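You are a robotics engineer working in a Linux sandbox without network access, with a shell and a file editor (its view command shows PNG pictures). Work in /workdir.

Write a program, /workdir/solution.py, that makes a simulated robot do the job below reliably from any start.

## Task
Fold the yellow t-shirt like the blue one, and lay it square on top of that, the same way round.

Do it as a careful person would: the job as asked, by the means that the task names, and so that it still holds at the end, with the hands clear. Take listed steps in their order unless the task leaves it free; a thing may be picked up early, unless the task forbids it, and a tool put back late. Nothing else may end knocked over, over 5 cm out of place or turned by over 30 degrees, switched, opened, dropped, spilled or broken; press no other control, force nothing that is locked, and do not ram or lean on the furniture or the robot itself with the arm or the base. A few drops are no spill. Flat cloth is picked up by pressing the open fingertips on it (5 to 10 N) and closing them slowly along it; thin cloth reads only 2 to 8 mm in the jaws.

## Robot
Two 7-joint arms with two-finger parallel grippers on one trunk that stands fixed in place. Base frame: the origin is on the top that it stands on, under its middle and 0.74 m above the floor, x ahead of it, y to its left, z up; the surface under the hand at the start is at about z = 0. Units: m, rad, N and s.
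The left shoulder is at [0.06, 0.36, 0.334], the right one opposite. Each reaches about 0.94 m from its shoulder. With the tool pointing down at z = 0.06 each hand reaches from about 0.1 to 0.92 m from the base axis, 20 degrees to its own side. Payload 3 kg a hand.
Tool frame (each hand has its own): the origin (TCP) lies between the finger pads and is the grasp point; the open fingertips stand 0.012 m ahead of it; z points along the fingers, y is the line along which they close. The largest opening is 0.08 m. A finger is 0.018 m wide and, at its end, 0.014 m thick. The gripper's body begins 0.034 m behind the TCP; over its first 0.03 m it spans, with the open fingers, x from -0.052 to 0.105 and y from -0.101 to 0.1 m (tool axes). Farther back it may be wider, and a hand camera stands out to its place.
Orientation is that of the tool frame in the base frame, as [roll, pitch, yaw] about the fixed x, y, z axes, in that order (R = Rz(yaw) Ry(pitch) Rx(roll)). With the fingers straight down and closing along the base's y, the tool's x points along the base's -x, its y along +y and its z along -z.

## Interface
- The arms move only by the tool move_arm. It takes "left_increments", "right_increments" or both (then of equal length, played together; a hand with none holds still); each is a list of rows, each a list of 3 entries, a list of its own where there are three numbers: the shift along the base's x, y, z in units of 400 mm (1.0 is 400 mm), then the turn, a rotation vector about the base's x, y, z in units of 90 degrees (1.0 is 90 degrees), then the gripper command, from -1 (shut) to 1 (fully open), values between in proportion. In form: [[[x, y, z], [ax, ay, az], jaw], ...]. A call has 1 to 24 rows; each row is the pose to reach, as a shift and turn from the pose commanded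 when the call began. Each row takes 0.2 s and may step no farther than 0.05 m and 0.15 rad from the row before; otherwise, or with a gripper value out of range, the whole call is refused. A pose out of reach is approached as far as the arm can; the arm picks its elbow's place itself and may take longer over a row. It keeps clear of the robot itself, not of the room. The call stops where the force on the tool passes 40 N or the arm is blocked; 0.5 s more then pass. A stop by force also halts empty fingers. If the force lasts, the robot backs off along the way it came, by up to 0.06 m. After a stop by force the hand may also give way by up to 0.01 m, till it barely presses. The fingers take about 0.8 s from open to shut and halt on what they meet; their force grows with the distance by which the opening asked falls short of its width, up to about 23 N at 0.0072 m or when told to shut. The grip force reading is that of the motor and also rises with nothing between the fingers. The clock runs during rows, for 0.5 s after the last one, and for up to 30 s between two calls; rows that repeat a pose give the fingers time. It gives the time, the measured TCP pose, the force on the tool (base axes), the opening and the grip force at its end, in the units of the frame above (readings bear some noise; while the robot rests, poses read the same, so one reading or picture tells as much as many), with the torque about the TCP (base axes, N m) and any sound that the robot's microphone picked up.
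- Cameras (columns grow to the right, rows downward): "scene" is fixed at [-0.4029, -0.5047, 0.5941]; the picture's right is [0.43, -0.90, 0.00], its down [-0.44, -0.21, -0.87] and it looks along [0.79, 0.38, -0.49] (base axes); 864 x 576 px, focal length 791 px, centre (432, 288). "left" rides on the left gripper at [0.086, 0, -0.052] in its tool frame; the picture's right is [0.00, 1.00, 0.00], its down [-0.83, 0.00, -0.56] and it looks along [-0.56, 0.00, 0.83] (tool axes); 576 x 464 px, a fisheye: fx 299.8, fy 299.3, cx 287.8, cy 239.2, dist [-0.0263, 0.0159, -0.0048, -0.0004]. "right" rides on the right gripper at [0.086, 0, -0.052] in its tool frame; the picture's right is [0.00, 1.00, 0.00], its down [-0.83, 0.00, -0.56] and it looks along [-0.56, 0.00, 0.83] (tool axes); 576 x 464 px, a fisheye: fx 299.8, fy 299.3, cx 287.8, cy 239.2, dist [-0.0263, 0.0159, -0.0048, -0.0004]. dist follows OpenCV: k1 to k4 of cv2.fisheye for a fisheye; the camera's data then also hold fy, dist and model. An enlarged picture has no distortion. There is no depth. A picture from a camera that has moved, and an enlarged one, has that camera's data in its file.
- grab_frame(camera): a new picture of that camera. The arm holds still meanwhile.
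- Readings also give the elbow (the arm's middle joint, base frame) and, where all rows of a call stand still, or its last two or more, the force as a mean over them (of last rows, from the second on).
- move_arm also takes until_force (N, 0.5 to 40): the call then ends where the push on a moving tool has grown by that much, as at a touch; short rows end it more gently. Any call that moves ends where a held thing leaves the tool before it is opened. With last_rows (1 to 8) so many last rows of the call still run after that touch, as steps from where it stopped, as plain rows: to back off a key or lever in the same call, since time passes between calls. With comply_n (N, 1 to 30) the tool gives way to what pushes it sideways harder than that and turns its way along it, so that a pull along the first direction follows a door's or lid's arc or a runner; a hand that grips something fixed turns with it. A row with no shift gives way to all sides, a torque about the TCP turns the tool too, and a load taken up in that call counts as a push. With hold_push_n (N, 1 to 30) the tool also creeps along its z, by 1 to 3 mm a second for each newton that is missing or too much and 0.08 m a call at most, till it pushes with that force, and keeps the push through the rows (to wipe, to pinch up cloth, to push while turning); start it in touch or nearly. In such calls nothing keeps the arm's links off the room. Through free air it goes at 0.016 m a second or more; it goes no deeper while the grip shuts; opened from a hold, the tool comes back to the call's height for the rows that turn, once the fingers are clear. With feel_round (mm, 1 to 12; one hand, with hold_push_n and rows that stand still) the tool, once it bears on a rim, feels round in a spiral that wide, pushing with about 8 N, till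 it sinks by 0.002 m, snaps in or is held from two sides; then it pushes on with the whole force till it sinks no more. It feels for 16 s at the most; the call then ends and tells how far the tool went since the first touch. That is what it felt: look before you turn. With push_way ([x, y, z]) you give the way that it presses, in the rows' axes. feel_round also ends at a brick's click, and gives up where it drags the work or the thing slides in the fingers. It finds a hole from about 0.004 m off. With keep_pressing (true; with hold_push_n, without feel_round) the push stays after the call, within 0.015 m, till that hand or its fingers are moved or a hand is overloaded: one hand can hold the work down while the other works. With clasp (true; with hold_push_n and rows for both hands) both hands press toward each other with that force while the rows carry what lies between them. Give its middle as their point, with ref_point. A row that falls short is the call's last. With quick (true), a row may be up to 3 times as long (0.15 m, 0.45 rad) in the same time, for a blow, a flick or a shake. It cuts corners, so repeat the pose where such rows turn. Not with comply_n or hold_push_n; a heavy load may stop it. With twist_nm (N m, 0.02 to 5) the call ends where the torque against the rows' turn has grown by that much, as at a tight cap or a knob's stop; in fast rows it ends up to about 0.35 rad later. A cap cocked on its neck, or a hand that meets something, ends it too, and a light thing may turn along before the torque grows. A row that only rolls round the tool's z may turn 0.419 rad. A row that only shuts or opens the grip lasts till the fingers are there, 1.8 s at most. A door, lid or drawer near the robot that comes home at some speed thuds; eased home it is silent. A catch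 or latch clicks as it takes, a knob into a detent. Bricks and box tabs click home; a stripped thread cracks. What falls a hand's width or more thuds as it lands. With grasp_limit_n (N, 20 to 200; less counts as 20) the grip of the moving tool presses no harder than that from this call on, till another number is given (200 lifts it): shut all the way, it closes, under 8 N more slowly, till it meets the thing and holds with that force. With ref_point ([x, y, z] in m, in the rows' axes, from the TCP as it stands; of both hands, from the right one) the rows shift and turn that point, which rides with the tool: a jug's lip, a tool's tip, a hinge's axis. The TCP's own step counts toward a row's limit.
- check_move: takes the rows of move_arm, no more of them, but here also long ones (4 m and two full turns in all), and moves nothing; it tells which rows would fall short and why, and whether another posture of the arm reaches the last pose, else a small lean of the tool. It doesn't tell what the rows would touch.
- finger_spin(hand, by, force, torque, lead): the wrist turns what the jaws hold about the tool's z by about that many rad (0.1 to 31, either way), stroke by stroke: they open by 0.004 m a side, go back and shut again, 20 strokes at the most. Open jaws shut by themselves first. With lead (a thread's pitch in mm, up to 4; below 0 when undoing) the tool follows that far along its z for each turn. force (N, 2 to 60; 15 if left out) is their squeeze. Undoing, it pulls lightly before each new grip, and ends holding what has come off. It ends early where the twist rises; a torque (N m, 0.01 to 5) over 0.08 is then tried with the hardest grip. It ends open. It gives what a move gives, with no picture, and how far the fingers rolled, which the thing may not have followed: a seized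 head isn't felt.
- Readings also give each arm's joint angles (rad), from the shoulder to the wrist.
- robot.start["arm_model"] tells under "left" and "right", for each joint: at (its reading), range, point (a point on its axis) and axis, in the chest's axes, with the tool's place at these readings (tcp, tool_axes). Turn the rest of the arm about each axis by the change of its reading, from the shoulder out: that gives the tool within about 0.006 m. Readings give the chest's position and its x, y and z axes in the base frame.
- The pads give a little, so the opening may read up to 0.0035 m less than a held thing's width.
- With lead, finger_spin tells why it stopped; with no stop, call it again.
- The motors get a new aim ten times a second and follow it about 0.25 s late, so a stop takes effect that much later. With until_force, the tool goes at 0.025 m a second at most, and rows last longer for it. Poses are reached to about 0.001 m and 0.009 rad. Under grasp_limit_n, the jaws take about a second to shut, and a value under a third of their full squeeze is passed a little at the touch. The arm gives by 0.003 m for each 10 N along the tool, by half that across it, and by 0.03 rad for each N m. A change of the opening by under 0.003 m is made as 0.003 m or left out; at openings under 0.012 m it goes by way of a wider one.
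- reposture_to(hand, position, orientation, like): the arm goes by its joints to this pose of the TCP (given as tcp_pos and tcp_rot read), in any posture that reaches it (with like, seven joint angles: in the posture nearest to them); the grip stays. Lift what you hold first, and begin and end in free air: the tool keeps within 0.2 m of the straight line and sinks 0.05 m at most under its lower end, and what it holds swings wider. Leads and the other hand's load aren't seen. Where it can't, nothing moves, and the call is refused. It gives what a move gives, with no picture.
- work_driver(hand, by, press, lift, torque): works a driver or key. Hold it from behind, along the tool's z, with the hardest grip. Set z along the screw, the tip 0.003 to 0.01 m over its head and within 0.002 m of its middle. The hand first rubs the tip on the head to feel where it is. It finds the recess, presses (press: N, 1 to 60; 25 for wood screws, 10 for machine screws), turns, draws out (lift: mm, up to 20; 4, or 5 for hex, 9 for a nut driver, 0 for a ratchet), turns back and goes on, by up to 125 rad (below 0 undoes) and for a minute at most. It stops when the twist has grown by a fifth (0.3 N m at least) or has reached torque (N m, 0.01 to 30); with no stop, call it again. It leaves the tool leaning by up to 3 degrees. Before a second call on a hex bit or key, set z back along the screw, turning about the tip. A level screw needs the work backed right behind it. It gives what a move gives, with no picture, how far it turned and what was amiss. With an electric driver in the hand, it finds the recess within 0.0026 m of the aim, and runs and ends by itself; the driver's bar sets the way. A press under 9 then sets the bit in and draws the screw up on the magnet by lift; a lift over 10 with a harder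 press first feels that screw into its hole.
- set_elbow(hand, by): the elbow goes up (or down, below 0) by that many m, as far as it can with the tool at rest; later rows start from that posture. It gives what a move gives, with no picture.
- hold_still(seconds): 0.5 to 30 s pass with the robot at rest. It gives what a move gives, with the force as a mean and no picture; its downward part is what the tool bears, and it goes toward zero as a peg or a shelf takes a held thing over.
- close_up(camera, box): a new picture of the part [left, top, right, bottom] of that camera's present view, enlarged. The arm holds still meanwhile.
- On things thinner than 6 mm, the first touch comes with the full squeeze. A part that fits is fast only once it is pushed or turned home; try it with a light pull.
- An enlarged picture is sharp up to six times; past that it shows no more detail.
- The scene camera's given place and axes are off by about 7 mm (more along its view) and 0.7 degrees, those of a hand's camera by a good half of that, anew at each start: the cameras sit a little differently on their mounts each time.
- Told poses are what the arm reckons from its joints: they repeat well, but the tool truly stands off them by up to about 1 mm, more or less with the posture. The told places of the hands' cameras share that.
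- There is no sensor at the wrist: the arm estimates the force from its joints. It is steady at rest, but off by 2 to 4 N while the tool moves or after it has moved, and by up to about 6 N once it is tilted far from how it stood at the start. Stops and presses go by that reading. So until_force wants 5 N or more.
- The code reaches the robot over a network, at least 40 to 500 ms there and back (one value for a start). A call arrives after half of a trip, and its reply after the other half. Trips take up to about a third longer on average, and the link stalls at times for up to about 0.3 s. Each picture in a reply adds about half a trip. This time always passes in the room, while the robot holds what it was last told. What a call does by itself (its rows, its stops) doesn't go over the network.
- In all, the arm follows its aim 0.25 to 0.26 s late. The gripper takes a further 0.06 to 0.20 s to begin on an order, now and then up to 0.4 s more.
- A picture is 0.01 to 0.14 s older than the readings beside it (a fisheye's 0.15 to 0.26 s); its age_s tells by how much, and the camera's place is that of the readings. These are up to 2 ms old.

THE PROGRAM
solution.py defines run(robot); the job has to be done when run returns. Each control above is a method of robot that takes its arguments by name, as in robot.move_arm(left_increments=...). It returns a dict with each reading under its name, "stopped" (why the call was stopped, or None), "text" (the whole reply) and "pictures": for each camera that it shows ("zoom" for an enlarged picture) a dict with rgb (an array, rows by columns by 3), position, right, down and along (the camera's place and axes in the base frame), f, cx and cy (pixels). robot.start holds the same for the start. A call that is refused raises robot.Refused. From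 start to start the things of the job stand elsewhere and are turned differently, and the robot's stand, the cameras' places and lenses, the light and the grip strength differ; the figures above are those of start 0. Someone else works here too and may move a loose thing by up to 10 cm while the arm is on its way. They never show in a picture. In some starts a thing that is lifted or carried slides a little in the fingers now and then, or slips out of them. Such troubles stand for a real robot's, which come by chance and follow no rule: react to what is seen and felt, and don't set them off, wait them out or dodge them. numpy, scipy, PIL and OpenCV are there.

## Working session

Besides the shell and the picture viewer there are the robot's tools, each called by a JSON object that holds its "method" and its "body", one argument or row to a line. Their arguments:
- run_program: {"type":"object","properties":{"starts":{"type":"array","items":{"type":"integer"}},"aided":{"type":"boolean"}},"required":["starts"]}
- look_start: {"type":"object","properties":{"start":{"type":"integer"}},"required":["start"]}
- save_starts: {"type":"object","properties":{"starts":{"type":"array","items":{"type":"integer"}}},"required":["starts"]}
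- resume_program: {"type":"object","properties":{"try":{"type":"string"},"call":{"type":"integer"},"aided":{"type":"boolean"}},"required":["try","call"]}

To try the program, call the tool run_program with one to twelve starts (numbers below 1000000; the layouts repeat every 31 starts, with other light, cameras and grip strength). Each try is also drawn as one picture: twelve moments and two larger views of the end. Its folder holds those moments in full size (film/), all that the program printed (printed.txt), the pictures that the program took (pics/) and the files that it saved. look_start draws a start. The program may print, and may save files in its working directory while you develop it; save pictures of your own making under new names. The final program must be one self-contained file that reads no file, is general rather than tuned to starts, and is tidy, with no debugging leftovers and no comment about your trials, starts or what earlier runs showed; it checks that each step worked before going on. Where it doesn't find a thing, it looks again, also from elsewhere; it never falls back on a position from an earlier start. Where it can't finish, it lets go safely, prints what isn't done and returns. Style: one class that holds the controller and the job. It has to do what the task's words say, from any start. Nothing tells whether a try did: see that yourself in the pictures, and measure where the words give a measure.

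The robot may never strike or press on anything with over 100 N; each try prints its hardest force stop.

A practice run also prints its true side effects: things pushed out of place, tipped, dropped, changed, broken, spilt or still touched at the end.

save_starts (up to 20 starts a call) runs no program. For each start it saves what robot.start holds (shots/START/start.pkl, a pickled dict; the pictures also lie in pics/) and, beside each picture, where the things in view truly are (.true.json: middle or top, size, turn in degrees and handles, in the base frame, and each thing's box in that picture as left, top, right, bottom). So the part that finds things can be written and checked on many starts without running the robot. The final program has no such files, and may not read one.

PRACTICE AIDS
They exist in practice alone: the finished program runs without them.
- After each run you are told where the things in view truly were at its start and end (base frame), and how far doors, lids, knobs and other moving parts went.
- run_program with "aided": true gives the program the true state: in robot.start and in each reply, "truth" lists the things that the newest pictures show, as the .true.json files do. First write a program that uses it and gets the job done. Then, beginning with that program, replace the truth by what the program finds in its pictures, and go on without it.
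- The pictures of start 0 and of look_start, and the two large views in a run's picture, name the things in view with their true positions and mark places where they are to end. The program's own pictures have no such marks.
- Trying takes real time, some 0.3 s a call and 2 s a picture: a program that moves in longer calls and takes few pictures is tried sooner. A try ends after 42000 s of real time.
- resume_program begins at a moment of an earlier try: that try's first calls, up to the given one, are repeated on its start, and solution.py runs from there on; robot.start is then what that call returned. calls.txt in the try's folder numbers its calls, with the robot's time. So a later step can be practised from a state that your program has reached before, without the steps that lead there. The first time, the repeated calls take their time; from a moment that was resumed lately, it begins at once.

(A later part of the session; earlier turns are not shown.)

```bash
cd /workdir && wc -l src/*.py && cat src/00_head.py src/10_arm.py
```

```text
  124 src/00_head.py
  197 src/10_arm.py
  110 src/20_sight.py
  131 src/25_shirt.py
  263 src/30_cloth.py
  406 src/40_job.py
 1231 total
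"""Shake out a crumpled t-shirt, fold it like the blue one and lay it on that pile."""
from collections import namedtuple
from itertools import product

import cv2
import numpy as np
from scipy import ndimage
from scipy.optimize import least_squares
from scipy.spatial.transform import Rotation

HANDS = ("left", "right")
SIDE = {"left": 1.0, "right": -1.0}
OTHER = {"left": "right", "right": "left"}

# The right arm with all joints at zero, from its shoulder; the left one is its mirror image.
SHOULDER = np.array([0.06, -0.36, 0.334])
JOINT_POINTS = np.array([[0, 0, 0], [0, 0, 0], [0, 0, 0.316], [0.0825, 0, 0.316], [0, 0, 0.7], [0, 0, 0.7],
                         [-0.088, 0, 0.907]])
JOINT_LOW = np.array([-2.7, -1.6, -2.7, 0.75, -2.7, -0.4, -3.5])
JOINT_HIGH = np.array([2.7, 1.6, 2.7, 2.93, 2.7, 3.0, 1.95])
# Balls that cover an arm: the joint that carries each, its offset from that joint's point, its radius.
BALLS = np.array([
    [0, 0, 0, -0.27, 0.09], [0, 0, 0, -0.13, 0.065], [0, 0, 0.065, 0, 0.065], [0, 0, -0.065, 0, 0.065],
    [1, 0, 0, 0.11, 0.075], [1, 0, 0, 0.21, 0.062], [2, 0.0825, 0.06, 0, 0.062], [2, 0.0825, -0.06, 0, 0.062],
    [3, -0.0825, 0, 0.09, 0.062], [4, 0, 0, -0.2, 0.068], [4, 0, 0, -0.1, 0.085], [4, 0, 0.075, -0.01, 0.052],
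    [4, 0, -0.075, -0.01, 0.052], [5, 0, 0, 0, 0.055], [5, -0.088, 0, -0.015, 0.055], [6, 0, 0, -0.135, 0.06],
    [6, 0, 0.068, -0.067, 0.04], [6, 0, -0.068, -0.067, 0.04], [6, -0.012, 0, -0.06, 0.042],
    [6, 0.086, 0, -0.056, 0.033], [6, 0, 0, -0.012, 0.024]])
TRUNK_BALLS, WRIST_BALLS, HAND_BALLS = slice(0, 5), slice(11, None), slice(16, 20)
MAST = np.array([-0.04, 0.0])
TIP = 0.012
FINGERS_DOWN = np.diag([-1.0, 1.0, -1.0])

# How dearly a hand's yaw, tilt and roll may depart from those asked.
LOOSE, HOLDING, PINCHING, AIMING = (0.1, 0.4, 0.4), (1.5, 1.0, 1.0), (2.0, 2.0, 60.0), (2.0, 10.0, 10.0)

# The grid of all top views, and the heights of the floor and of the pile's top.
CELL = 0.002
MAP = np.stack(np.meshgrid(np.arange(0.0, 0.72, CELL), np.arange(-1.0, 1.0, CELL), indexing="ij"), 2)
FLOOR, PILE_TOP = -0.74, 0.04

# The flat shirt, as depth below the collar's tips and distance from the middle line.
LENGTH = 0.425
COLLAR = np.array([[0.014, 0.06], [0.0, 0.051], [0.012, 0.0], [0.0, -0.051], [0.014, -0.06]])
SHOULDER_SEAM, ARMPIT = np.array([0.043, 0.135]), np.array([0.183, 0.15])
SLEEVE_EDGES = np.array([[0.015, 0.042], [0.072, 0.1]])
NECKLINE = ((0.062, 0.045), (0.079, 0.059))

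# The folded shirt's width between the creases at its collar end and at its hem.
WIDTHS = (0.196, 0.19)
# How far its hem ends short of its shoulders.
HEM_SHORT = 0.008

# A folded shirt, with the heading of its collar end; a flat one, with the axes of its depth and side as rows of frame.
Box = namedtuple("Box", "middle heading length width")
Lie = namedtuple("Lie", "collar frame shape corners error")
# Where cloth is laid: the middle of the hands that lay it and the heading in which it trails.
Spot = namedtuple("Spot", "middle heading")
# A pinch: where, the line along which the jaws close, their gap, the height under the cloth, whether the finger at
# the back of that line keeps its place, and the roll that sets the other finger lower.
Grip = namedtuple("Grip", "place out gap level anchored roll", defaults=(0.0, True, 0.0))


def unit(v):
    v = np.asarray(v, float)
    return v / (np.linalg.norm(v) + 1e-12)


def heading(v):
    return float(np.arctan2(v[1], v[0]))


def along(angle):
    return np.array([np.cos(angle), np.sin(angle)])


def left_of(v):
    return v[..., ::-1] * [-1, 1]


def axes_of(angle):
    """The matrix that turns level vectors by that angle."""
    return np.column_stack([along(angle), along(angle + np.pi / 2)])


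def wrap(angle):
    return (angle + np.pi) % (2 * np.pi) - np.pi


def tool_axes(angles):
    """The tool's axes for yaw, tilt (about the closing line) and roll; all zero is fingers down, camera behind."""
    angles = np.asarray(angles, float)
    turns = Rotation.from_euler("ZYX", angles.reshape(-1, 3)).as_matrix()
    return (turns @ FINGERS_DOWN).reshape(angles.shape + (3,))


class Trouble(Exception):
    """A step did not go as meant; it is tried again from a fresh look."""


class Mess(Trouble):
    """The shirt is not in the shape that a step needs; it has to be shaken out anew."""


class NoWay(Trouble):
    """A planned move is not safe, and nothing has moved."""


class ShirtFolder:
    """The controller of both arms and the job. A pose is x, y, z, yaw, tilt, roll and the jaws' opening."""

    def __init__(self, robot):
        self.robot = robot
        self.state = robot.start
        self.pose = {}
        self.opening = {h: 0.08 for h in HANDS}
        self.walls = np.array([-0.21, 0.62, -0.56, 0.56])
        self.room = np.ones(MAP.shape[:2])
        self.table = self.pile = self.shirt_at = self.collar = self.face_up = None
        self.chance = np.random.default_rng(0)
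        self.read(robot.start)

    def trace(self, *words, **things):
        pass

    # ------------------------------------------------------------------ moving

    def read(self, reply):
        """Take over a reply's readings, with each yaw counted as the wrist has wound it."""
        self.state = reply
        for h in HANDS:
            place, joints = np.array(reply[h + "_tcp_pos"], float), reply[h + "_joint angles"]
            axes = Rotation.from_euler("xyz", reply[h + "_tcp_rot"]).as_matrix()
            angles = Rotation.from_matrix(axes @ FINGERS_DOWN).as_euler("ZYX")
            wound = heading(place[:2] - self.shoulder(h)) + SIDE[h] * joints[6]
            angles[0] = wound + wrap(angles[0] - wound)
            self.pose[h] = np.r_[place, angles, self.opening[h]]
        return reply

    @staticmethod
    def shoulder(hand):
        return SHOULDER[:2] * [1, -SIDE[hand]]

    def send(self, rows, **options):
        """One call of move_arm through the poses rows[hand]."""
        for h, poses in rows.items():
            shifts = (poses[:, :3] - self.pose[h][:3]) / 0.4
            turns = Rotation.from_matrix(tool_axes(poses[:, 3:6]) @ tool_axes(self.pose[h][3:6]).T).as_rotvec()
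            jaws = np.clip(poses[:, 6] / 0.04 - 1, -1, 1)
            options[h + "_increments"] = [[s.tolist(), (t / (np.pi / 2)).tolist(), float(j)]
                                          for s, t, j in zip(shifts, turns, jaws)]
            self.opening[h] = float(poses[-1, 6])
        return self.read(self.robot.move_arm(**options))

    def follow(self, route, step=0.045):
        """Move through the poses route[hand], both hands in step; step is the way per row, for each leg."""
        chains = {h: np.vstack([self.pose[h], poses]) for h, poses in route.items()}
        legs = np.abs(np.diff(np.stack(list(chains.values())), axis=1))
        counts = np.maximum(np.linalg.norm(legs[..., :3], axis=2) / step, legs[..., 3:6].sum(2) / 0.14).max(0)
        rows = {h: self.spread(chain, np.ceil(counts + 1e-6).astype(int)) for h, chain in chains.items()}
        total = len(next(iter(rows.values())))
        for part in np.array_split(np.arange(total), -(-total // 24)):
            reply = self.send({h: poses[part] for h, poses in rows.items()})
            if reply["stopped"]:
                raise Trouble(reply["stopped"])
            if any(np.linalg.norm(self.pose[h][:3] - rows[h][part[-1], :3]) > 0.02 for h in rows):
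                self.trace("short", [line for line in reply["text"].splitlines() if "reach" in line])
                raise Trouble("a hand fell short of its way")

    @staticmethod
    def spread(chain, counts):
        """The poses along a chain (second last axis) with counts[i] steps on leg i."""
        legs = np.repeat(np.arange(len(counts)), counts)
        share = np.concatenate([np.arange(1, n + 1) / n for n in counts])[:, None]
        return chain[..., legs, :] * (1 - share) + chain[..., legs + 1, :] * share

    # ---------------------------------------------------------------- planning

    @staticmethod
    def links(joints):
        """Each joint's point and axes for a batch of right-arm postures; the last point is the TCP."""
        x, y, z = (np.tile(axis, (len(joints), 1)) for axis in np.eye(3))
        point, points, frames = np.tile(SHOULDER, (len(joints), 1)), [], []
        for i, (dx, _, dz) in enumerate(np.diff(JOINT_POINTS, axis=0, prepend=0)):
            point = point + dx * x + dz * z
            c, s = np.cos(joints[:, i:i + 1]), np.sin(joints[:, i:i + 1])
            if i % 2:
                x, z = c * x - s * z, s * x + c * z
            else:
                x, y = c * x + s * y, c * y - s * x
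            points.append(point)
            frames.append(np.stack([x, y, z], 2))
        return np.stack(points, 1), np.stack(frames, 1)

    def foresee(self, hand, poses):
        """The joints, the balls and the tool's lag as the arm follows each of a batch of ways by least motion."""
        flip = -SIDE[hand]
        places, axes = poses[..., :3] * [1, flip, 1], tool_axes(poses[..., 3:6] * [flip, 1, flip])
        joints = np.tile(self.state[hand + "_joint angles"], (len(poses), 1))
        points, frames = self.links(joints)
        carrier, way = BALLS[:, 0].astype(int), []
        for i in range(poses.shape[1]):
            hinges = frames[:, np.arange(7), :, [2, 1, 2, 1, 2, 1, 2]].swapaxes(0, 1)
            slope = np.concatenate([np.cross(hinges, points[:, 6:] - points), hinges], 2)
            turn = axes[:, i] @ frames[:, 6].swapaxes(1, 2)
            twist = (turn - turn.swapaxes(1, 2))[:, [2, 0, 1], [1, 2, 0]] / 2
            miss = np.concatenate([places[:, i] - points[:, 6], twist], 1)[..., None]
            joints = joints + (slope @ np.linalg.solve(slope.swapaxes(1, 2) @ slope + 2e-4 * np.eye(6), miss))[..., 0]
            points, frames = self.links(joints)
            balls = points[:, carrier] + (frames[:, carrier] * BALLS[:, None, 1:4]).sum(3)
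            way.append((joints, balls * [1, flip, 1], np.linalg.norm(places[:, i] - points[:, 6], axis=1)))
        return [np.stack(part, 1) for part in zip(*way)]

    def faults(self, ways):
        """How far, in metres, each step of a batch of ways comes within the margins of each kind of danger."""
        def gaps(a, b, radii_a, radii_b):
            squares = (a * a).sum(3)[..., None] + (b * b).sum(3)[..., None, :] - 2 * a @ b.swapaxes(2, 3)
            return (np.sqrt(np.abs(squares)) - radii_b).min(3) - radii_a

        radii, found, bodies = BALLS[:, 4], [], []
        for h in HANDS:
            if h not in ways:
                bodies.append(self.foresee(h, self.pose[h][None, None])[1])
                continue
            joints, balls, lag = self.foresee(h, ways[h])
            x, y, z = np.moveaxis(balls, 3, 0)
            ground = np.maximum(0, PILE_TOP - self.room_at(balls[..., :2]))
            ground += 0.025 * (self.room_at(ways[h][..., None, :2]) == 0)
            room = np.minimum.reduce([x - self.walls[0], self.walls[1] - x, y - self.walls[2], self.walls[3] - y])
            found += [0.15 * np.maximum(JOINT_LOW - joints, joints - JOINT_HIGH), lag[..., None] - 0.006,
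                      2 * (radii + 0.006 - room)[..., 4:], radii + 0.055 - np.hypot(x - MAST[0], y - MAST[1]),
                      radii + 0.075 - np.linalg.norm(balls - [0, 0, 0.06], axis=3),
                      np.maximum(radii + 0.008 - z, radii + ground - z)[..., HAND_BALLS],
                      0.025 - gaps(balls[:, :, WRIST_BALLS], balls[:, :, TRUNK_BALLS], radii[WRIST_BALLS],
                                   radii[TRUNK_BALLS])]
            bodies.append(balls)
        found.append(1.5 * (0.025 - gaps(*bodies, radii, radii)))
        return np.stack([np.linalg.norm(np.maximum(f, 0), axis=2) for f in found], 2)

    def leanings(self, route, weights):
        """First guesses at the hands' turns: none, wrists drawn back into easy reach, and wrists leaning apart too."""
        guesses = np.zeros((3,) + weights.shape)
        for i, (h, poses) in enumerate(route.items()):
            arm = poses[:, :2] - self.shoulder(h)
            radius = np.linalg.norm(arm, axis=1, keepdims=True)
            span = np.hypot(radius - 0.088, poses[:, 2:3] - 0.127)
            gap = poses[:, :2] - route.get(OTHER[h], poses)[:, :2]
            reaching = arm / radius * (np.clip(span, 0.27, 0.68) - span) / 0.2
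            parting = 2 * gap * (np.linalg.norm(gap, axis=1, keepdims=True) < 0.22)
            for guess, lean in zip(guesses[1:], (reaching, reaching + parting)):
                ahead = along(poses[:, 3]).T
                guess[i, :, 1] = 1.2 * (lean * ahead).sum(1)
                guess[i, :, 2] = -(lean * left_of(ahead)).sum(1) * (weights[i, :, 2] < 20)
        return guesses

    def ease(self, route, stiffness, rounds):
        """Turn the hands of a route as little as keeps the arms clear; gives route, cost and worst fault."""
        hands = list(route)
        chains = np.stack([np.vstack([self.pose[h], route[h]]) for h in hands])
        legs = np.abs(np.diff(chains, axis=1))
        lengths = np.linalg.norm(legs[..., :3], axis=2)
        counts = np.ceil(np.maximum(lengths / 0.05, legs[..., 3:6].sum(2) / 0.25).max(0) + 1e-6).astype(int)
        weights = np.array([stiffness[h] for h in hands], float)
        steady = 0.08 / (lengths[:, 1:, None] + 0.02)
        present = self.faults({h: self.pose[h][None, None] for h in hands})

        def errors(turns):
            tried = np.repeat(chains[None], len(turns), 0)
            tried[:, :, 1:, 3:6] += turns
            faults = self.faults({h: self.spread(tried[:, i], counts) for i, h in enumerate(hands)})
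            faults = np.maximum(faults - present * 0.7 ** np.arange(faults.shape[1])[:, None], 0)
            parts = (turns * weights, np.diff(turns, axis=2) * steady, 80 * faults)
            return np.concatenate([p.reshape(len(turns), -1) for p in parts], 1), faults.max((1, 2)), tried

        def best_of(options):
            found = errors(options)
            best = np.argmin((found[0] ** 2).sum(1))
            return options[best], *(part[best] for part in found)

        turns, error, worst, tried = best_of(self.leanings(route, weights))
        nudges = 0.02 * np.eye(turns.size).reshape((-1,) + turns.shape)
        stuck = False
        for _ in range(rounds):
            if worst < 0.001 and not turns.any() or stuck and worst < 0.008:
                break
            if stuck:
                knots = self.chance.normal(0, 0.35, (120, len(hands), 4, 3)) * self.chance.random((120, len(hands), 1, 1))
                moves = ndimage.zoom(knots, (1, 1, turns.shape[1] / 4, 1), order=1) * (weights < 20)
            else:
                slope = (errors(turns + nudges)[0] - error) / 0.02
                moves = np.array([np.linalg.solve(slope @ slope.T + damping * np.eye(turns.size), -slope @ error)
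                                  for damping in (0.01, 0.3, 2, 10, 60, 400)])
            before = error @ error
            moves = np.clip(moves, -0.5, 0.5).reshape((-1,) + turns.shape)
            turns, error, worst, tried = best_of(np.concatenate([turns[None], turns + moves]))
            stuck = error @ error > 0.98 * before or error @ error > 0.9 * before and worst > 0.02 and not stuck
        return {h: tried[i, 1:] for i, h in enumerate(hands)}, error @ error + 0.004 * counts.sum() + (worst / 0.006) ** 2, worst

    def plan(self, route, stiffness, detour=False):
        """The cost and the best form of a route; with a detour to its start, the hands may be turned by half turns."""
        route = {h: np.array(poses, float) for h, poses in route.items()}
        choices = []
        for h, poses in route.items():
            arm = np.arctan2(*(poses[:, :2] - self.shoulder(h)).T[::-1])
            middle = np.mean(arm - poses[:, 3]) - 0.78 * SIDE[h]
            choices.append(sorted(np.pi * np.arange(-6, 7), key=lambda turn: abs(turn - middle))[:2] if detour else [0.0])
        variants = [{h: poses * [1, 1, 1, 1, np.cos(turn), np.cos(turn), 1] + turn * np.eye(7)[3]
                     for (h, poses), turn in zip(route.items(), choice)} for choice in product(*choices)]
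        if detour:
            variants = [{h: np.vstack([self.between(h, self.pose[h], poses[0]), poses]) for h, poses in variant.items()}
                        for variant in variants]
        if len(variants) > 2:
            variants.sort(key=lambda variant: self.ease(variant, stiffness, 3)[1])
        eased = []
        for variant in variants:
            eased.append(self.ease(variant, stiffness, 18))
            best, cost, worst = min(eased, key=lambda found: found[1])
            if len(eased) > 1 and worst < 0.009:
                break
        self.trace("plan", cost=cost, worst=worst)
        return (cost if worst < 0.02 else np.inf), best
```

```bash
cd /workdir && cat src/40_job.py
```

```text
    # ---------------------------------------------------------------- looking

    def survey(self):
        """Find the pile and the shirt, from other places too if need be, and map the table."""
        for over in (None, (0.4, 0.1), (0.3, 0.55), (0.3, -0.55)):
            self.park(over)
            pictures = {h: self.photo(h) for h in HANDS}
            shirt = self.yellow(np.where(MAP[..., 1:] > 0, *(self.top_view(pictures[h], 0.01) for h in HANDS)))
            piles = [(abs(pile.middle[1] - self.pose[h][1]), pile) for h in HANDS if (pile := self.find_pile(pictures[h]))]
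            if piles:
                self.pile = min(piles, key=lambda found: found[0])[1]
            if shirt.any() and (piles or self.pile and self.beyond(self.pile, MAP[shirt]).min() < 0):
                self.shirt_at = MAP[shirt].mean(0)
                self.map_table(pictures)
                self.trace("survey", table=self.table, walls=self.walls, pile=np.hstack(self.pile), shirt=self.shirt_at)
                return
        raise Trouble("the yellow shirt or the blue one is not to be seen")

    def close_look(self, place):
        """A sharp picture from above a place."""
        hand = self.park(place)
        self.trace("look", hand=hand)
        return self.robot.close_up(camera=hand, box=[108, 20, 468, 380])["pictures"]["zoom"]

    def look(self, height=0.004):
        """A sharp picture of the shirt, and its patch on the map."""
        for _ in range(3):
            picture, expected = self.close_look(self.shirt_at), self.shirt_at
            view = self.top_view(picture, height)
            mask = self.yellow(view)
            self.trace("view", view=view)
            if not mask.any():
                self.survey()
                continue
            self.shirt_at = MAP[mask].mean(0)
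            if np.linalg.norm(self.shirt_at - expected) < 0.1:
                return picture, mask
        raise Trouble("the shirt is not to be seen whole")

    def within(self, mask, point, inset):
        """The point of a patch nearest to one given that lies inset from its rim and clear of the table's edge."""
        points = MAP[(ndimage.distance_transform_edt(mask) * CELL >= inset) & (MAP[..., 0] < self.table[0] - 0.025)]
        if not len(points):
            raise Trouble("no part of the shirt lies where it can be pinched")
        return points[np.argmin(np.linalg.norm(points - point, axis=1))]

    def corner_near(self, mask, point, way):
        """The shirt's corner that points that way near a point."""
        near = mask & (np.linalg.norm(MAP - point, axis=2) < 0.045) & (MAP[..., 0] < self.table[0])
        return self.tip_of(near, way)[0] if near.any() else point

    # ------------------------------------------------------------ spreading out

    def hang_length(self, hand):
        """How far the shirt hangs below a hand, as the other hand's camera sees it."""
        picture, top = self.photo(OTHER[hand]), self.pose[hand][:3]
        across = np.r_[left_of(unit(top[:2] - picture["position"][:2])), 0]
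        drop, aside = np.meshgrid(np.arange(0, top[2] + 0.03, CELL), np.arange(-0.2, 0.2, CELL), indexing="ij")
        mask = self.yellow(self.sample(picture, top + aside[..., None] * across - drop[..., None] * [0, 0, 1]))
        if not mask.any():
            raise Trouble("the shirt does not hang from the hand")
        return min(drop[mask].max(), 0.5)

    def take_lowest(self, hand):
        """Let the shirt hang from a hand, trail its lowest end onto the table and pinch that with the other hand."""
        other, side, spot = OTHER[hand], SIDE[hand], self.free_spot()
        held, idle = self.pose[hand], self.pose[other]
        watch = self.at(other, spot + [0.02, -side * 0.3], 0.34, side * np.pi / 2, tilt=-0.3, opening=0.08)
        aside = self.at(other, (max(idle[0], 0.36), -side * max(-side * idle[1], -side * watch[1])), max(idle[2], 0.32))
        yaw = np.clip(held[3] * -side, 0.0, 2.0) * -side
        self.go({hand: [self.at(hand, 0.7 * held[:2] + 0.3 * spot, max(0.3, held[2])), self.at(hand, spot, 0.55, yaw)],
                 other: [aside, watch]}, [LOOSE, HOLDING])
        length = self.hang_length(hand)
        self.trace("state", length=length)
        self.go({hand: [self.at(hand, spot, min(length + 0.02, 0.54)),
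                        self.at(hand, spot + [0.03, side * 0.25], max(length - 0.21, 0.1))],
                 other: [self.at(other, spot + [0.02, -side * 0.26], 0.32, tilt=0.0),
                         self.at(other, spot + [0.02, -side * 0.07], 0.24, tilt=0.25)]}, [LOOSE, HOLDING], 0.035)
        view = self.top_view(self.photo(other), 0.004)
        mask = self.yellow(view) & (np.linalg.norm(MAP - spot, axis=2) < 0.2)
        if not mask.any():
            raise Trouble("the shirt's end did not reach the table")
        tip, out = self.tip_of(mask, [0, -side])
        self.trace("tip", view=view, points=[tip])
        self.take(({other: Grip(tip - 0.018 * out, left_of(out), 0.04, anchored=False)}, {}))
        return length

    def hand_over_hand(self, hand, from_corner):
        """Work on to a cuff and the opposite hem corner, and lay the shirt down from those."""
        for turn in range(6):
            if self.take_lowest(hand) > 0.42 and (turn or from_corner):
                middle = 1.5 * self.free_spot()[1]
                self.go({h: [self.at(h, self.pose[h], 0.15 + self.pose[h][2] / 2),
                             self.at(h, (0.42, middle + SIDE[h] * 0.2), 0.37)] for h in HANDS}, [LOOSE, HOLDING])
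                span = self.stretch(0.53)
                if span > 0.435:
                    cloth = [(0, left, 0) for left in np.linspace(-span, span, 5) / 2]
                    cloth += [(outward, side * left, -0.03) for outward, left in ((0.23, 0.1), (0.17, 0.18)) for side in (1, -1)]
                    spot = self.find_spot(span, 0.29, cloth, [(0.26, 0)])
                    self.lay(spot, span - 0.01, 0.26)
                    self.shirt_at = spot.middle + 0.1 * along(spot.heading)
                    return
            self.release([hand], 0.07)
            hand = OTHER[hand]
        raise Trouble("the shirt does not come to hang by its corners")

    def pick_up(self, mask, angles):
        """Pinch the handiest of the shirt's ends that point in those directions; gives the hand."""
        inside = self.beyond(self.pile, MAP)
        if (mask & (inside > 0.04)).sum() < 400:
            place = self.within(mask, self.pile.middle, 0.005)
            grips = [Grip(place, along(self.pile.heading + turn), 0.05, PILE_TOP + 0.006, False) for turn in (0, 1.57)]
        else:
            tips = (self.tip_of(mask & (inside > 0.04), along(angle)) for angle in angles)
            grips = [Grip(self.within(mask, tip - 0.018 * out, 0.005), left_of(out), 0.05, 0.002, False) for tip, out in tips]

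        def cost(option):
            hand, grip = option
            return (self.reach(hand, grip.place, 0.42) + max(0, 0.06 - self.room_at(grip.place)[0])
                    + max(0, grip.place[0] - self.table[0] + 0.04) + 0.01 * self.chance.random())

        hand, = self.take(*(({hand: grip}, {}) for hand, grip in sorted(product(HANDS, grips), key=cost)[:6]))
        return hand

    def shake_out(self):
        """Pick the shirt up by any end and get it by two opposite corners."""
        self.survey()
        _, mask = self.look(0.012)
        self.hand_over_hand(self.pick_up(mask, np.arange(0, 6.2, 0.5)), from_corner=False)

    def side_spot(self, neck):
        """The spot for the shirt laid down from one side, with its neck to the left (1) or right (-1)."""
        cloth = [(outward, neck * left, -0.03) for outward in (0, 0.245) for left in (-0.197, -0.09, 0.02, 0.12, 0.22)]
        return self.find_spot(0.37, 0.335, cloth + [(0.335, neck * 0.118, 0.03)], [(0.02, 0.19), (0.02, -0.19)])

    def turn_over(self, shoulder, hem):
        """Lift the shirt by a shoulder and the hem on that side, and trail it down with that side nearest."""
        neck = np.sign(shoulder.place[1] - hem.place[1])
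        grips = dict(zip(HANDS, (shoulder, hem)[::int(neck)]))
        spot = self.side_spot(neck)
        apart = grips["left"].place - grips["right"].place
        turn = wrap(spot.heading + np.pi / 2 - heading(apart))
        way = self.laying(spot, min(np.linalg.norm(apart), 0.34), 0.34, turn)
        for h in HANDS:
            way[h].insert(0, (*(0.6 * grips[h].place + 0.4 * np.array(way[h][0][:2])), 0.2, 0.4 * turn))
        self.follow({h: poses[:2] for h, poses in self.take((grips, way)).items()})
        self.lay(spot, self.stretch(0.395), 0.34)
        self.shirt_at = spot.middle + 0.13 * along(spot.heading)

    def shoulder_grip(self, lie, mask):
        return Grip(self.within(mask, lie.collar + [0.05, 0.11] @ lie.frame, 0.012), lie.frame[1], 0.04, anchored=False)

    def open_out(self):
        """From the slanting lie, lift the far shoulder and its hem corner; from any other, try a corner not yet held."""
        for _ in range(5):
            self.survey()
            _, mask = self.look()
            lie = self.fit_slanting(mask)
            self.trace("slanting", shape=lie.shape, error=lie.error, lines=[lie.corners])
            if lie.error < 0.01:
                tip, out = self.tip_of(mask, unit(lie.corners[0] - lie.corners[-1]))
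                self.turn_over(self.shoulder_grip(lie, mask), Grip(tip - 0.018 * out, left_of(out), 0.045, anchored=False))
                return
            self.hand_over_hand(self.pick_up(mask, (-0.7, 0.7)), from_corner=lie.error < 0.016)
        raise Mess("the shirt does not lie spread between its corners")

    def lay_flat(self):
        """Turn the shirt over till it lies flat on its face with the near side folded in; gives how it lies."""
        for _ in range(6):
            picture, mask = self.look()
            lie = self.fit_flat(mask)
            front = self.neckline(picture, lie.collar, lie.frame, 0.004, (0.3, 1.45))[0]
            near_top, near_hem, far_pit, far_hem, near_length, far_length, _, _ = lie.shape
            self.trace("lie", shape=lie.shape, error=lie.error, front=front, lines=[lie.corners])
            if lie.error > 0.016 or near_top + far_pit < 0.17:
                break
            clean = lie.error < 0.006 and min(near_length, far_length) > 0.385
            if clean and front < 0.5 and 0.075 < near_top < 0.112 and 0.2 < near_hem + far_hem < 0.27:
                return lie, mask
            shoulder, out = self.shoulder_grip(lie, mask), unit(lie.corners[1] - lie.corners[0])
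            corner = self.corner_near(mask, lie.corners[1], out + lie.frame[0])
            hem = self.within(mask, corner - 0.048 * out - 0.014 * lie.frame[0], 0.011)
            self.trace("grips", points=[shoulder.place, hem])
            self.turn_over(shoulder, Grip(hem, out, 0.04, anchored=False))
        raise Mess("the shirt does not come to lie flat")

    # ------------------------------------------------------------------ folding

    def fold_side(self):
        """With the shirt flat on its face, fold the far hem corner and sleeve in to the blue shirt's width."""
        lie, mask = self.lay_flat()
        down = unit(lie.corners[0] - lie.corners[-1])
        out = left_of(down) * np.sign(lie.frame[1] @ left_of(down))
        top = lie.collar + [0.03, np.clip(WIDTHS[0] - lie.shape[0], 0.097, 0.11)] @ lie.frame
        crease = unit(lie.corners[0] + WIDTHS[1] * out - top)
        out = unit(out - (out @ crease) * crease)
        corner = self.corner_near(mask, lie.corners[1], out + down)
        pair = [Grip(self.within(mask, lie.corners[4], 0.016), out, 0.032),
                Grip(self.within(mask, corner - 0.009 * out - 0.014 * down, 0.006), out, 0.032)]
        grips, way = dict(zip(HANDS, sorted(pair, key=lambda grip: -grip.place[1]))), {}
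        for h, grip in grips.items():
            held = grip.place - grip.gap / 2 * out
            radius = (held - top) @ out
            height, tug = (0.028, 0.018) if grip is pair[0] else (0.022, 0.006)
            way[h] = self.and_off([(*(held - (radius * (1 - c) + tug * (c < 0)) * out), height + s * max(radius, 0.02), 0)
                                   for c, s in ((0.55, 0.55), (0.0, 0.9), (-0.65, 0.55), (-1.0, 0.0))])
        self.trace("fold", points=[g.place for g in pair], lines=[[top, top + 0.4 * crease]])
        self.put(self.take((grips, way)))
        self.collar = heading(-down)

    def tuck_in(self):
        """Fold in what still sticks out at the strip's sides; gives the strip and its patch."""
        for _ in range(4):
            _, mask = self.look(0.006)
            strip = self.fit_box(mask, self.collar)
            rim, across = self.outline(mask), along(strip.heading + np.pi / 2)
            aside = (rim - strip.middle) @ across
            tip, over = rim[np.argmax(np.abs(aside))], np.abs(aside).max() - strip.width / 2
            self.trace("strip", box=np.hstack(strip), over=over, lines=[self.rim_of(strip)])
            if not (0.38 < strip.length < 0.45 and 0.155 < strip.width < 0.21):
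                break
            if over < 0.015:
                return strip, mask
            out = across * np.sign((tip - strip.middle) @ across)
            grip = Grip(self.within(mask, tip - 0.007 * out, 0.006), out, 0.026)
            held = grip.place - 0.013 * out
            travel = (held - strip.middle) @ out - strip.width / 2 + np.clip(1.7 * over, 0.04, 0.09)
            way = self.and_off([(*(held - share * travel * out), 0.033 + rise * travel, 0)
                                for share, rise in ((0.15, 0.2), (0.45, 0.35), (0.8, 0.2), (1.0, 0.0))])
            self.put(self.take(*self.either_hand(grip, way)))
        raise Mess("the shirt's sides are not folded in neatly")

    def end_grips(self, mask, out, bite):
        """Two pinches, the left one first, through all layers of the end that lies along out; and how deep they reach."""
        ends = self.end_of(MAP[mask], out)
        inner = (ends @ out).min() - bite
        gaps = np.minimum(ends @ out - inner + 0.008, 0.08)
        level = 0.14 * bite
        return [Grip(end + (inner + gap / 2 - end @ out) * out, out, gap, level, roll=0.11) for end, gap in zip(ends, gaps)], inner

    def fold_in_half(self):
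        """Carry the strip's nearer end over to its other one, having drawn it in till both hands reach that far."""
        strip, mask = self.tuck_in()
        self.face_up = strip.middle[1] * np.sin(strip.heading) < -0.04
        out = along(strip.heading + np.pi * (not self.face_up))
        pair, inner = self.end_grips(mask, out, 0.025)
        rest = self.end_of(MAP[mask], -out)
        landing = rest.mean(0) + (0.028 + HEM_SHORT * (-1 if self.face_up else 1)) * out
        radius, aside = (inner - landing @ out) / 2, (landing - (pair[0].place + pair[1].place) / 2) @ left_of(out)
        hands, options = HANDS[::int(np.sign(out[1]))], []
        for limit, order in product((0.26, 0.23, 0.19), (1, -1)):
            pull = max(abs(landing[1]) - limit, 0.0) / abs(out[1])
            stations = [(0.3 * pull - 0.015, 0.075, 0), (pull - 0.045, 0.13, 0)]
            stations += [(pull - (1 - c) * radius, 0.03 + s * radius, (1 - c) / 2)
                         for c, s in ((-0.1, 0.86), (-0.55, 0.58), (-0.9, 0.2), (-1.0, 0.0))]
            grips = dict(zip(hands[::order], pair))
            options.append((grips, {h: self.and_off([(*(grip.place + (ahead - grip.gap / 2) * out + share * aside * left_of(out)),
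                                                      height, 0) for ahead, height, share in stations])
                                    for h, grip in grips.items()}))
        self.trace("half", up=self.face_up, landing=landing, radius=radius, points=[*(g.place for g in pair), *rest])
        route = self.take(*options, easy=2.0)
        rest += np.mean([route[h][-2, :2] for h in HANDS], 0) - landing
        self.follow({h: poses[:3] for h, poses in route.items()}, 0.03)
        shift = self.end_shift(rest, -out)
        self.put({h: poses[3:] + np.outer([0.6, 1, 1, 1], np.r_[shift, np.zeros(5)]) for h, poses in route.items()})
        self.shirt_at, self.collar = rest.mean(0) + shift + 0.1 * out, heading(-out)

    def end_shift(self, expected, way):
        """How far the strip's end on the table lies from where it is expected, as the hands' cameras see it."""
        shifts = []
        for h in HANDS:
            view = self.top_view(self.photo(h), 0.005)
            window = Box(expected.mean(0), heading(way), 0.26, 0.3)
            points = MAP[self.yellow(view) & (self.beyond(window, MAP) < 0)]
            if len(points) > 1500:
                ends = self.end_of(points, way)
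                self.trace("hem", view=view, shift=np.mean(ends - expected, 0), spans=np.linalg.norm([ends[0] - ends[1], expected[0] - expected[1]], axis=1), points=[*expected, *ends])
                if abs(np.diff(ends - expected, axis=0)[0] @ left_of(way)) < 0.02:
                    shifts.append(np.mean(ends - expected, 0))
        return np.clip(np.mean(shifts, 0), -0.06, 0.06) if shifts else np.zeros(2)

    # ----------------------------------------------------------------- stacking

    def inspect(self, level):
        """The folded shirt and its patch, having seen that it is neat and shows its collar."""
        picture, mask = self.look(level + 0.012)
        box = self.fit_box(mask, self.collar)
        self.collar = box.heading
        frame = -axes_of(box.heading).T
        front, offset = self.neckline(picture, box.middle - (box.length / 2 + 0.008) * frame[0], frame, level + 0.018)
        over, fill = self.beyond(box, self.outline(mask)).max(), mask.sum() * CELL ** 2 / (box.length * box.width)
        self.trace("packet", box=np.hstack(box), front=front, offset=offset, over=over, fill=fill, lines=[self.rim_of(box), self.rim_of(self.pile)])
        if not (0.17 < box.length < 0.26 and 0.15 < box.width < 0.23 and over < 0.04):
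            raise Mess("the shirt is not folded neatly")
        return box, mask

    def carriers(self):
        """The hands for the left and the right corner of the folded shirt's open end, and its heading over the pile."""
        order = np.sign(np.cos(self.pile.heading)) * (1 if self.face_up else -1)
        return HANDS[::int(order)], self.pile.heading + np.pi * (not self.face_up)

    def find_stage(self, box):
        """The best place for the folded shirt to be taken by both hands; its own if that is nearly as good."""
        dx, dy, turn = (g.ravel() for g in np.meshgrid(0.015 * np.arange(-12, 13), 0.02 * np.arange(-14, 15),
                                                       0.2 * np.arange(-11, 12)))
        shifts, (hands, last) = np.column_stack([dx, dy]), self.carriers()
        middles, angles = box.middle + shifts, box.heading + turn
        cost = 0.03 * np.hypot(dx, dy) + 0.005 * np.abs(turn) + 0.015 * ((dx != 0) | (dy != 0) | (turn != 0))
        cost += 0.006 * wrap(last - angles) ** 2
        far, right, left = self.table
        for share, point in product((0.5, 1.0), self.rim_of(box._replace(middle=np.zeros(2), heading=0.0))):
            points = self.placed(box.middle + share * shifts, box.heading + share * turn, point)
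            cost += np.maximum(0, 0.025 * share - self.room_at(points))
            cost += share * np.maximum(0, np.maximum.reduce([points[:, 0] - far + 0.02, 0.1 - points[:, 0],
                                                             points[:, 1] - left, right - points[:, 1]]))
        places = {h: self.placed(middles, angles, (box.length / 2 - 0.02, side * 0.075)) for h, side in zip(hands, (1, -1))}
        for h, place in places.items():
            arm = place - self.shoulder(h)
            cost += self.reach(h, place, 0.4) + np.maximum(0, place[:, 0] - self.walls[1] + 0.14)
            cost += 0.03 * np.maximum(0, 1 + ((place - places[OTHER[h]]) * arm).sum(1) / 0.15 / np.hypot(*arm.T)) ** 2 / 4
        best = np.argmin(cost)
        self.trace("stages", best=np.array([cost[best], *middles[best], wrap(angles[best]), turn[best]]))
        return box._replace(middle=middles[best], heading=angles[best])

    def carrying(self, start, goal, angles, half, hang):
        """A hand's way that lifts the folded shirt by its open end and trails it onto the pile, fold first.

        That end goes from start to goal and turns from one of the angles to the other; the hand is half to its left."""
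        stations = [(*(goal - back * hang * along(self.pile.heading)), PILE_TOP + 0.028 + up * hang, 1.0) for back, up in
                    ((0.98, 1.2), (0.98, 0.95), (0.78, 0.76), (0.42, 0.52), (0.12, 0.2), (0.0, 0.04))]
        x, y, z, _ = stations[0]
        way = np.array([(*start, 0.1, 0), (*start, z, 0), (max(0.36, (start[0] + x) / 2), (start[1] + y) / 2, z + 0.01, 0.6),
                        *stations])
        way[:, 3] *= wrap(angles[1] - angles[0])
        way[:, :2] += half * along(angles[0] + np.pi / 2 + way[:, 3]).T
        return self.and_off(way)

    def stack(self):
        """Lift the folded shirt by its open end, with both hands, and lay it on the pile with its collar up."""
        self.survey()
        self.pile = self.find_pile(self.close_look(self.pile.middle)) or self.pile
        box, mask = self.inspect(0.0)
        for _ in range(2):
            stage = self.find_stage(box)
            if np.allclose(np.hstack(stage), np.hstack(box)):
                break
            self.slide(box, stage, 0.006, 7.0)
            self.collar = stage.heading
            box, mask = self.inspect(0.0)
        out, (hands, last) = along(box.heading), self.carriers()
        pair, inner = self.end_grips(mask, out, 0.042)
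        fold, tips = np.percentile(MAP[mask] @ out, [0.5, 99.9])
        start = box.middle + (inner - box.middle @ out) * out
        goal = self.pile.middle + (0.003 + inner - (fold + tips) / 2) * along(self.pile.heading)
        grips, back = dict(zip(hands, pair)), unit(self.shoulder(HANDS[int(goal[1] > 0)]) - goal)
        ways = [{h: self.carrying(start, goal + short * back, (box.heading, last), (grip.place - start) @ left_of(out), inner - fold)
                 for h, grip in grips.items()} for short in (0.0, 0.015, 0.035, 0.06)]
        self.trace("carry", length=tips - fold, hang=inner - fold, turn=wrap(last - box.heading), gaps=np.array([g.gap for g in pair]), points=[g.place for g in pair])
        route = self.take(*((grips, way) for way in ways), easy=6.0)
        self.trace("folding", off=np.mean([route[h][-2, :2] - ways[0][h][-2, :2] for h in HANDS], 0), pile=np.hstack(self.pile), end=np.array([route[h][-2, 3:6] for h in HANDS]).ravel())
        self.follow({h: poses[:4] for h, poses in route.items()}, 0.03)
        self.trace("film")
        if not all(self.holds(h) for h in HANDS):
            raise Mess("the folded shirt slipped from the fingers")
        self.follow({h: poses[4:7] for h, poses in route.items()}, 0.02)
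        self.trace("film")
        self.put({h: poses[7:] for h, poses in route.items()}, 0.02)
        self.shirt_at, self.collar, self.face_up = self.pile.middle, self.pile.heading, True

    def square_up(self):
        """Slide and turn the shirt on the pile till their edges agree."""
        for _ in range(5):
            box, _ = self.inspect(PILE_TOP)
            shift, turn = self.pile.middle - box.middle, wrap(self.pile.heading - box.heading)
            self.trace("square", shift=shift, turn=turn)
            if np.linalg.norm(shift) > 0.09:
                raise Mess("the shirt is not on the pile")
            if np.linalg.norm(shift) < 0.014 and abs(turn) < 0.08:
                return
            self.slide(box, box._replace(middle=box.middle + shift + np.clip(0.6 * shift, -0.008, 0.008),
                                         heading=box.heading + turn + np.clip(turn, -0.2, 0.2)), PILE_TOP + 0.006, 4.5)
            self.collar = box.heading + 0.8 * turn
        raise Trouble("the shirt does not lie square on the pile")

    # ------------------------------------------------------------------ the job

    def work(self, rounds=4):
        """Go through the steps; one that fails is tried again, and a shirt out of shape is begun anew."""
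        steps = (self.shake_out, self.open_out, self.fold_side, self.fold_in_half, self.stack, self.square_up)
        done = failures = 0
        while done < len(steps):
            try:
                steps[done]()
                done, failures = done + 1, 0
            except (Trouble, self.robot.Refused) as trouble:
                self.trace("state", "TROUBLE", steps[done].__name__, trouble)
                self.let_go()
                failures += 1
                if isinstance(trouble, Mess) or failures > 2:
                    rounds -= 1
                    if not rounds:
                        print(f"Not done: the yellow shirt is not folded and laid on the blue one ({trouble}).")
                        return
                    done = failures = 0
        print("Done: the yellow shirt lies folded on the blue one.")
```

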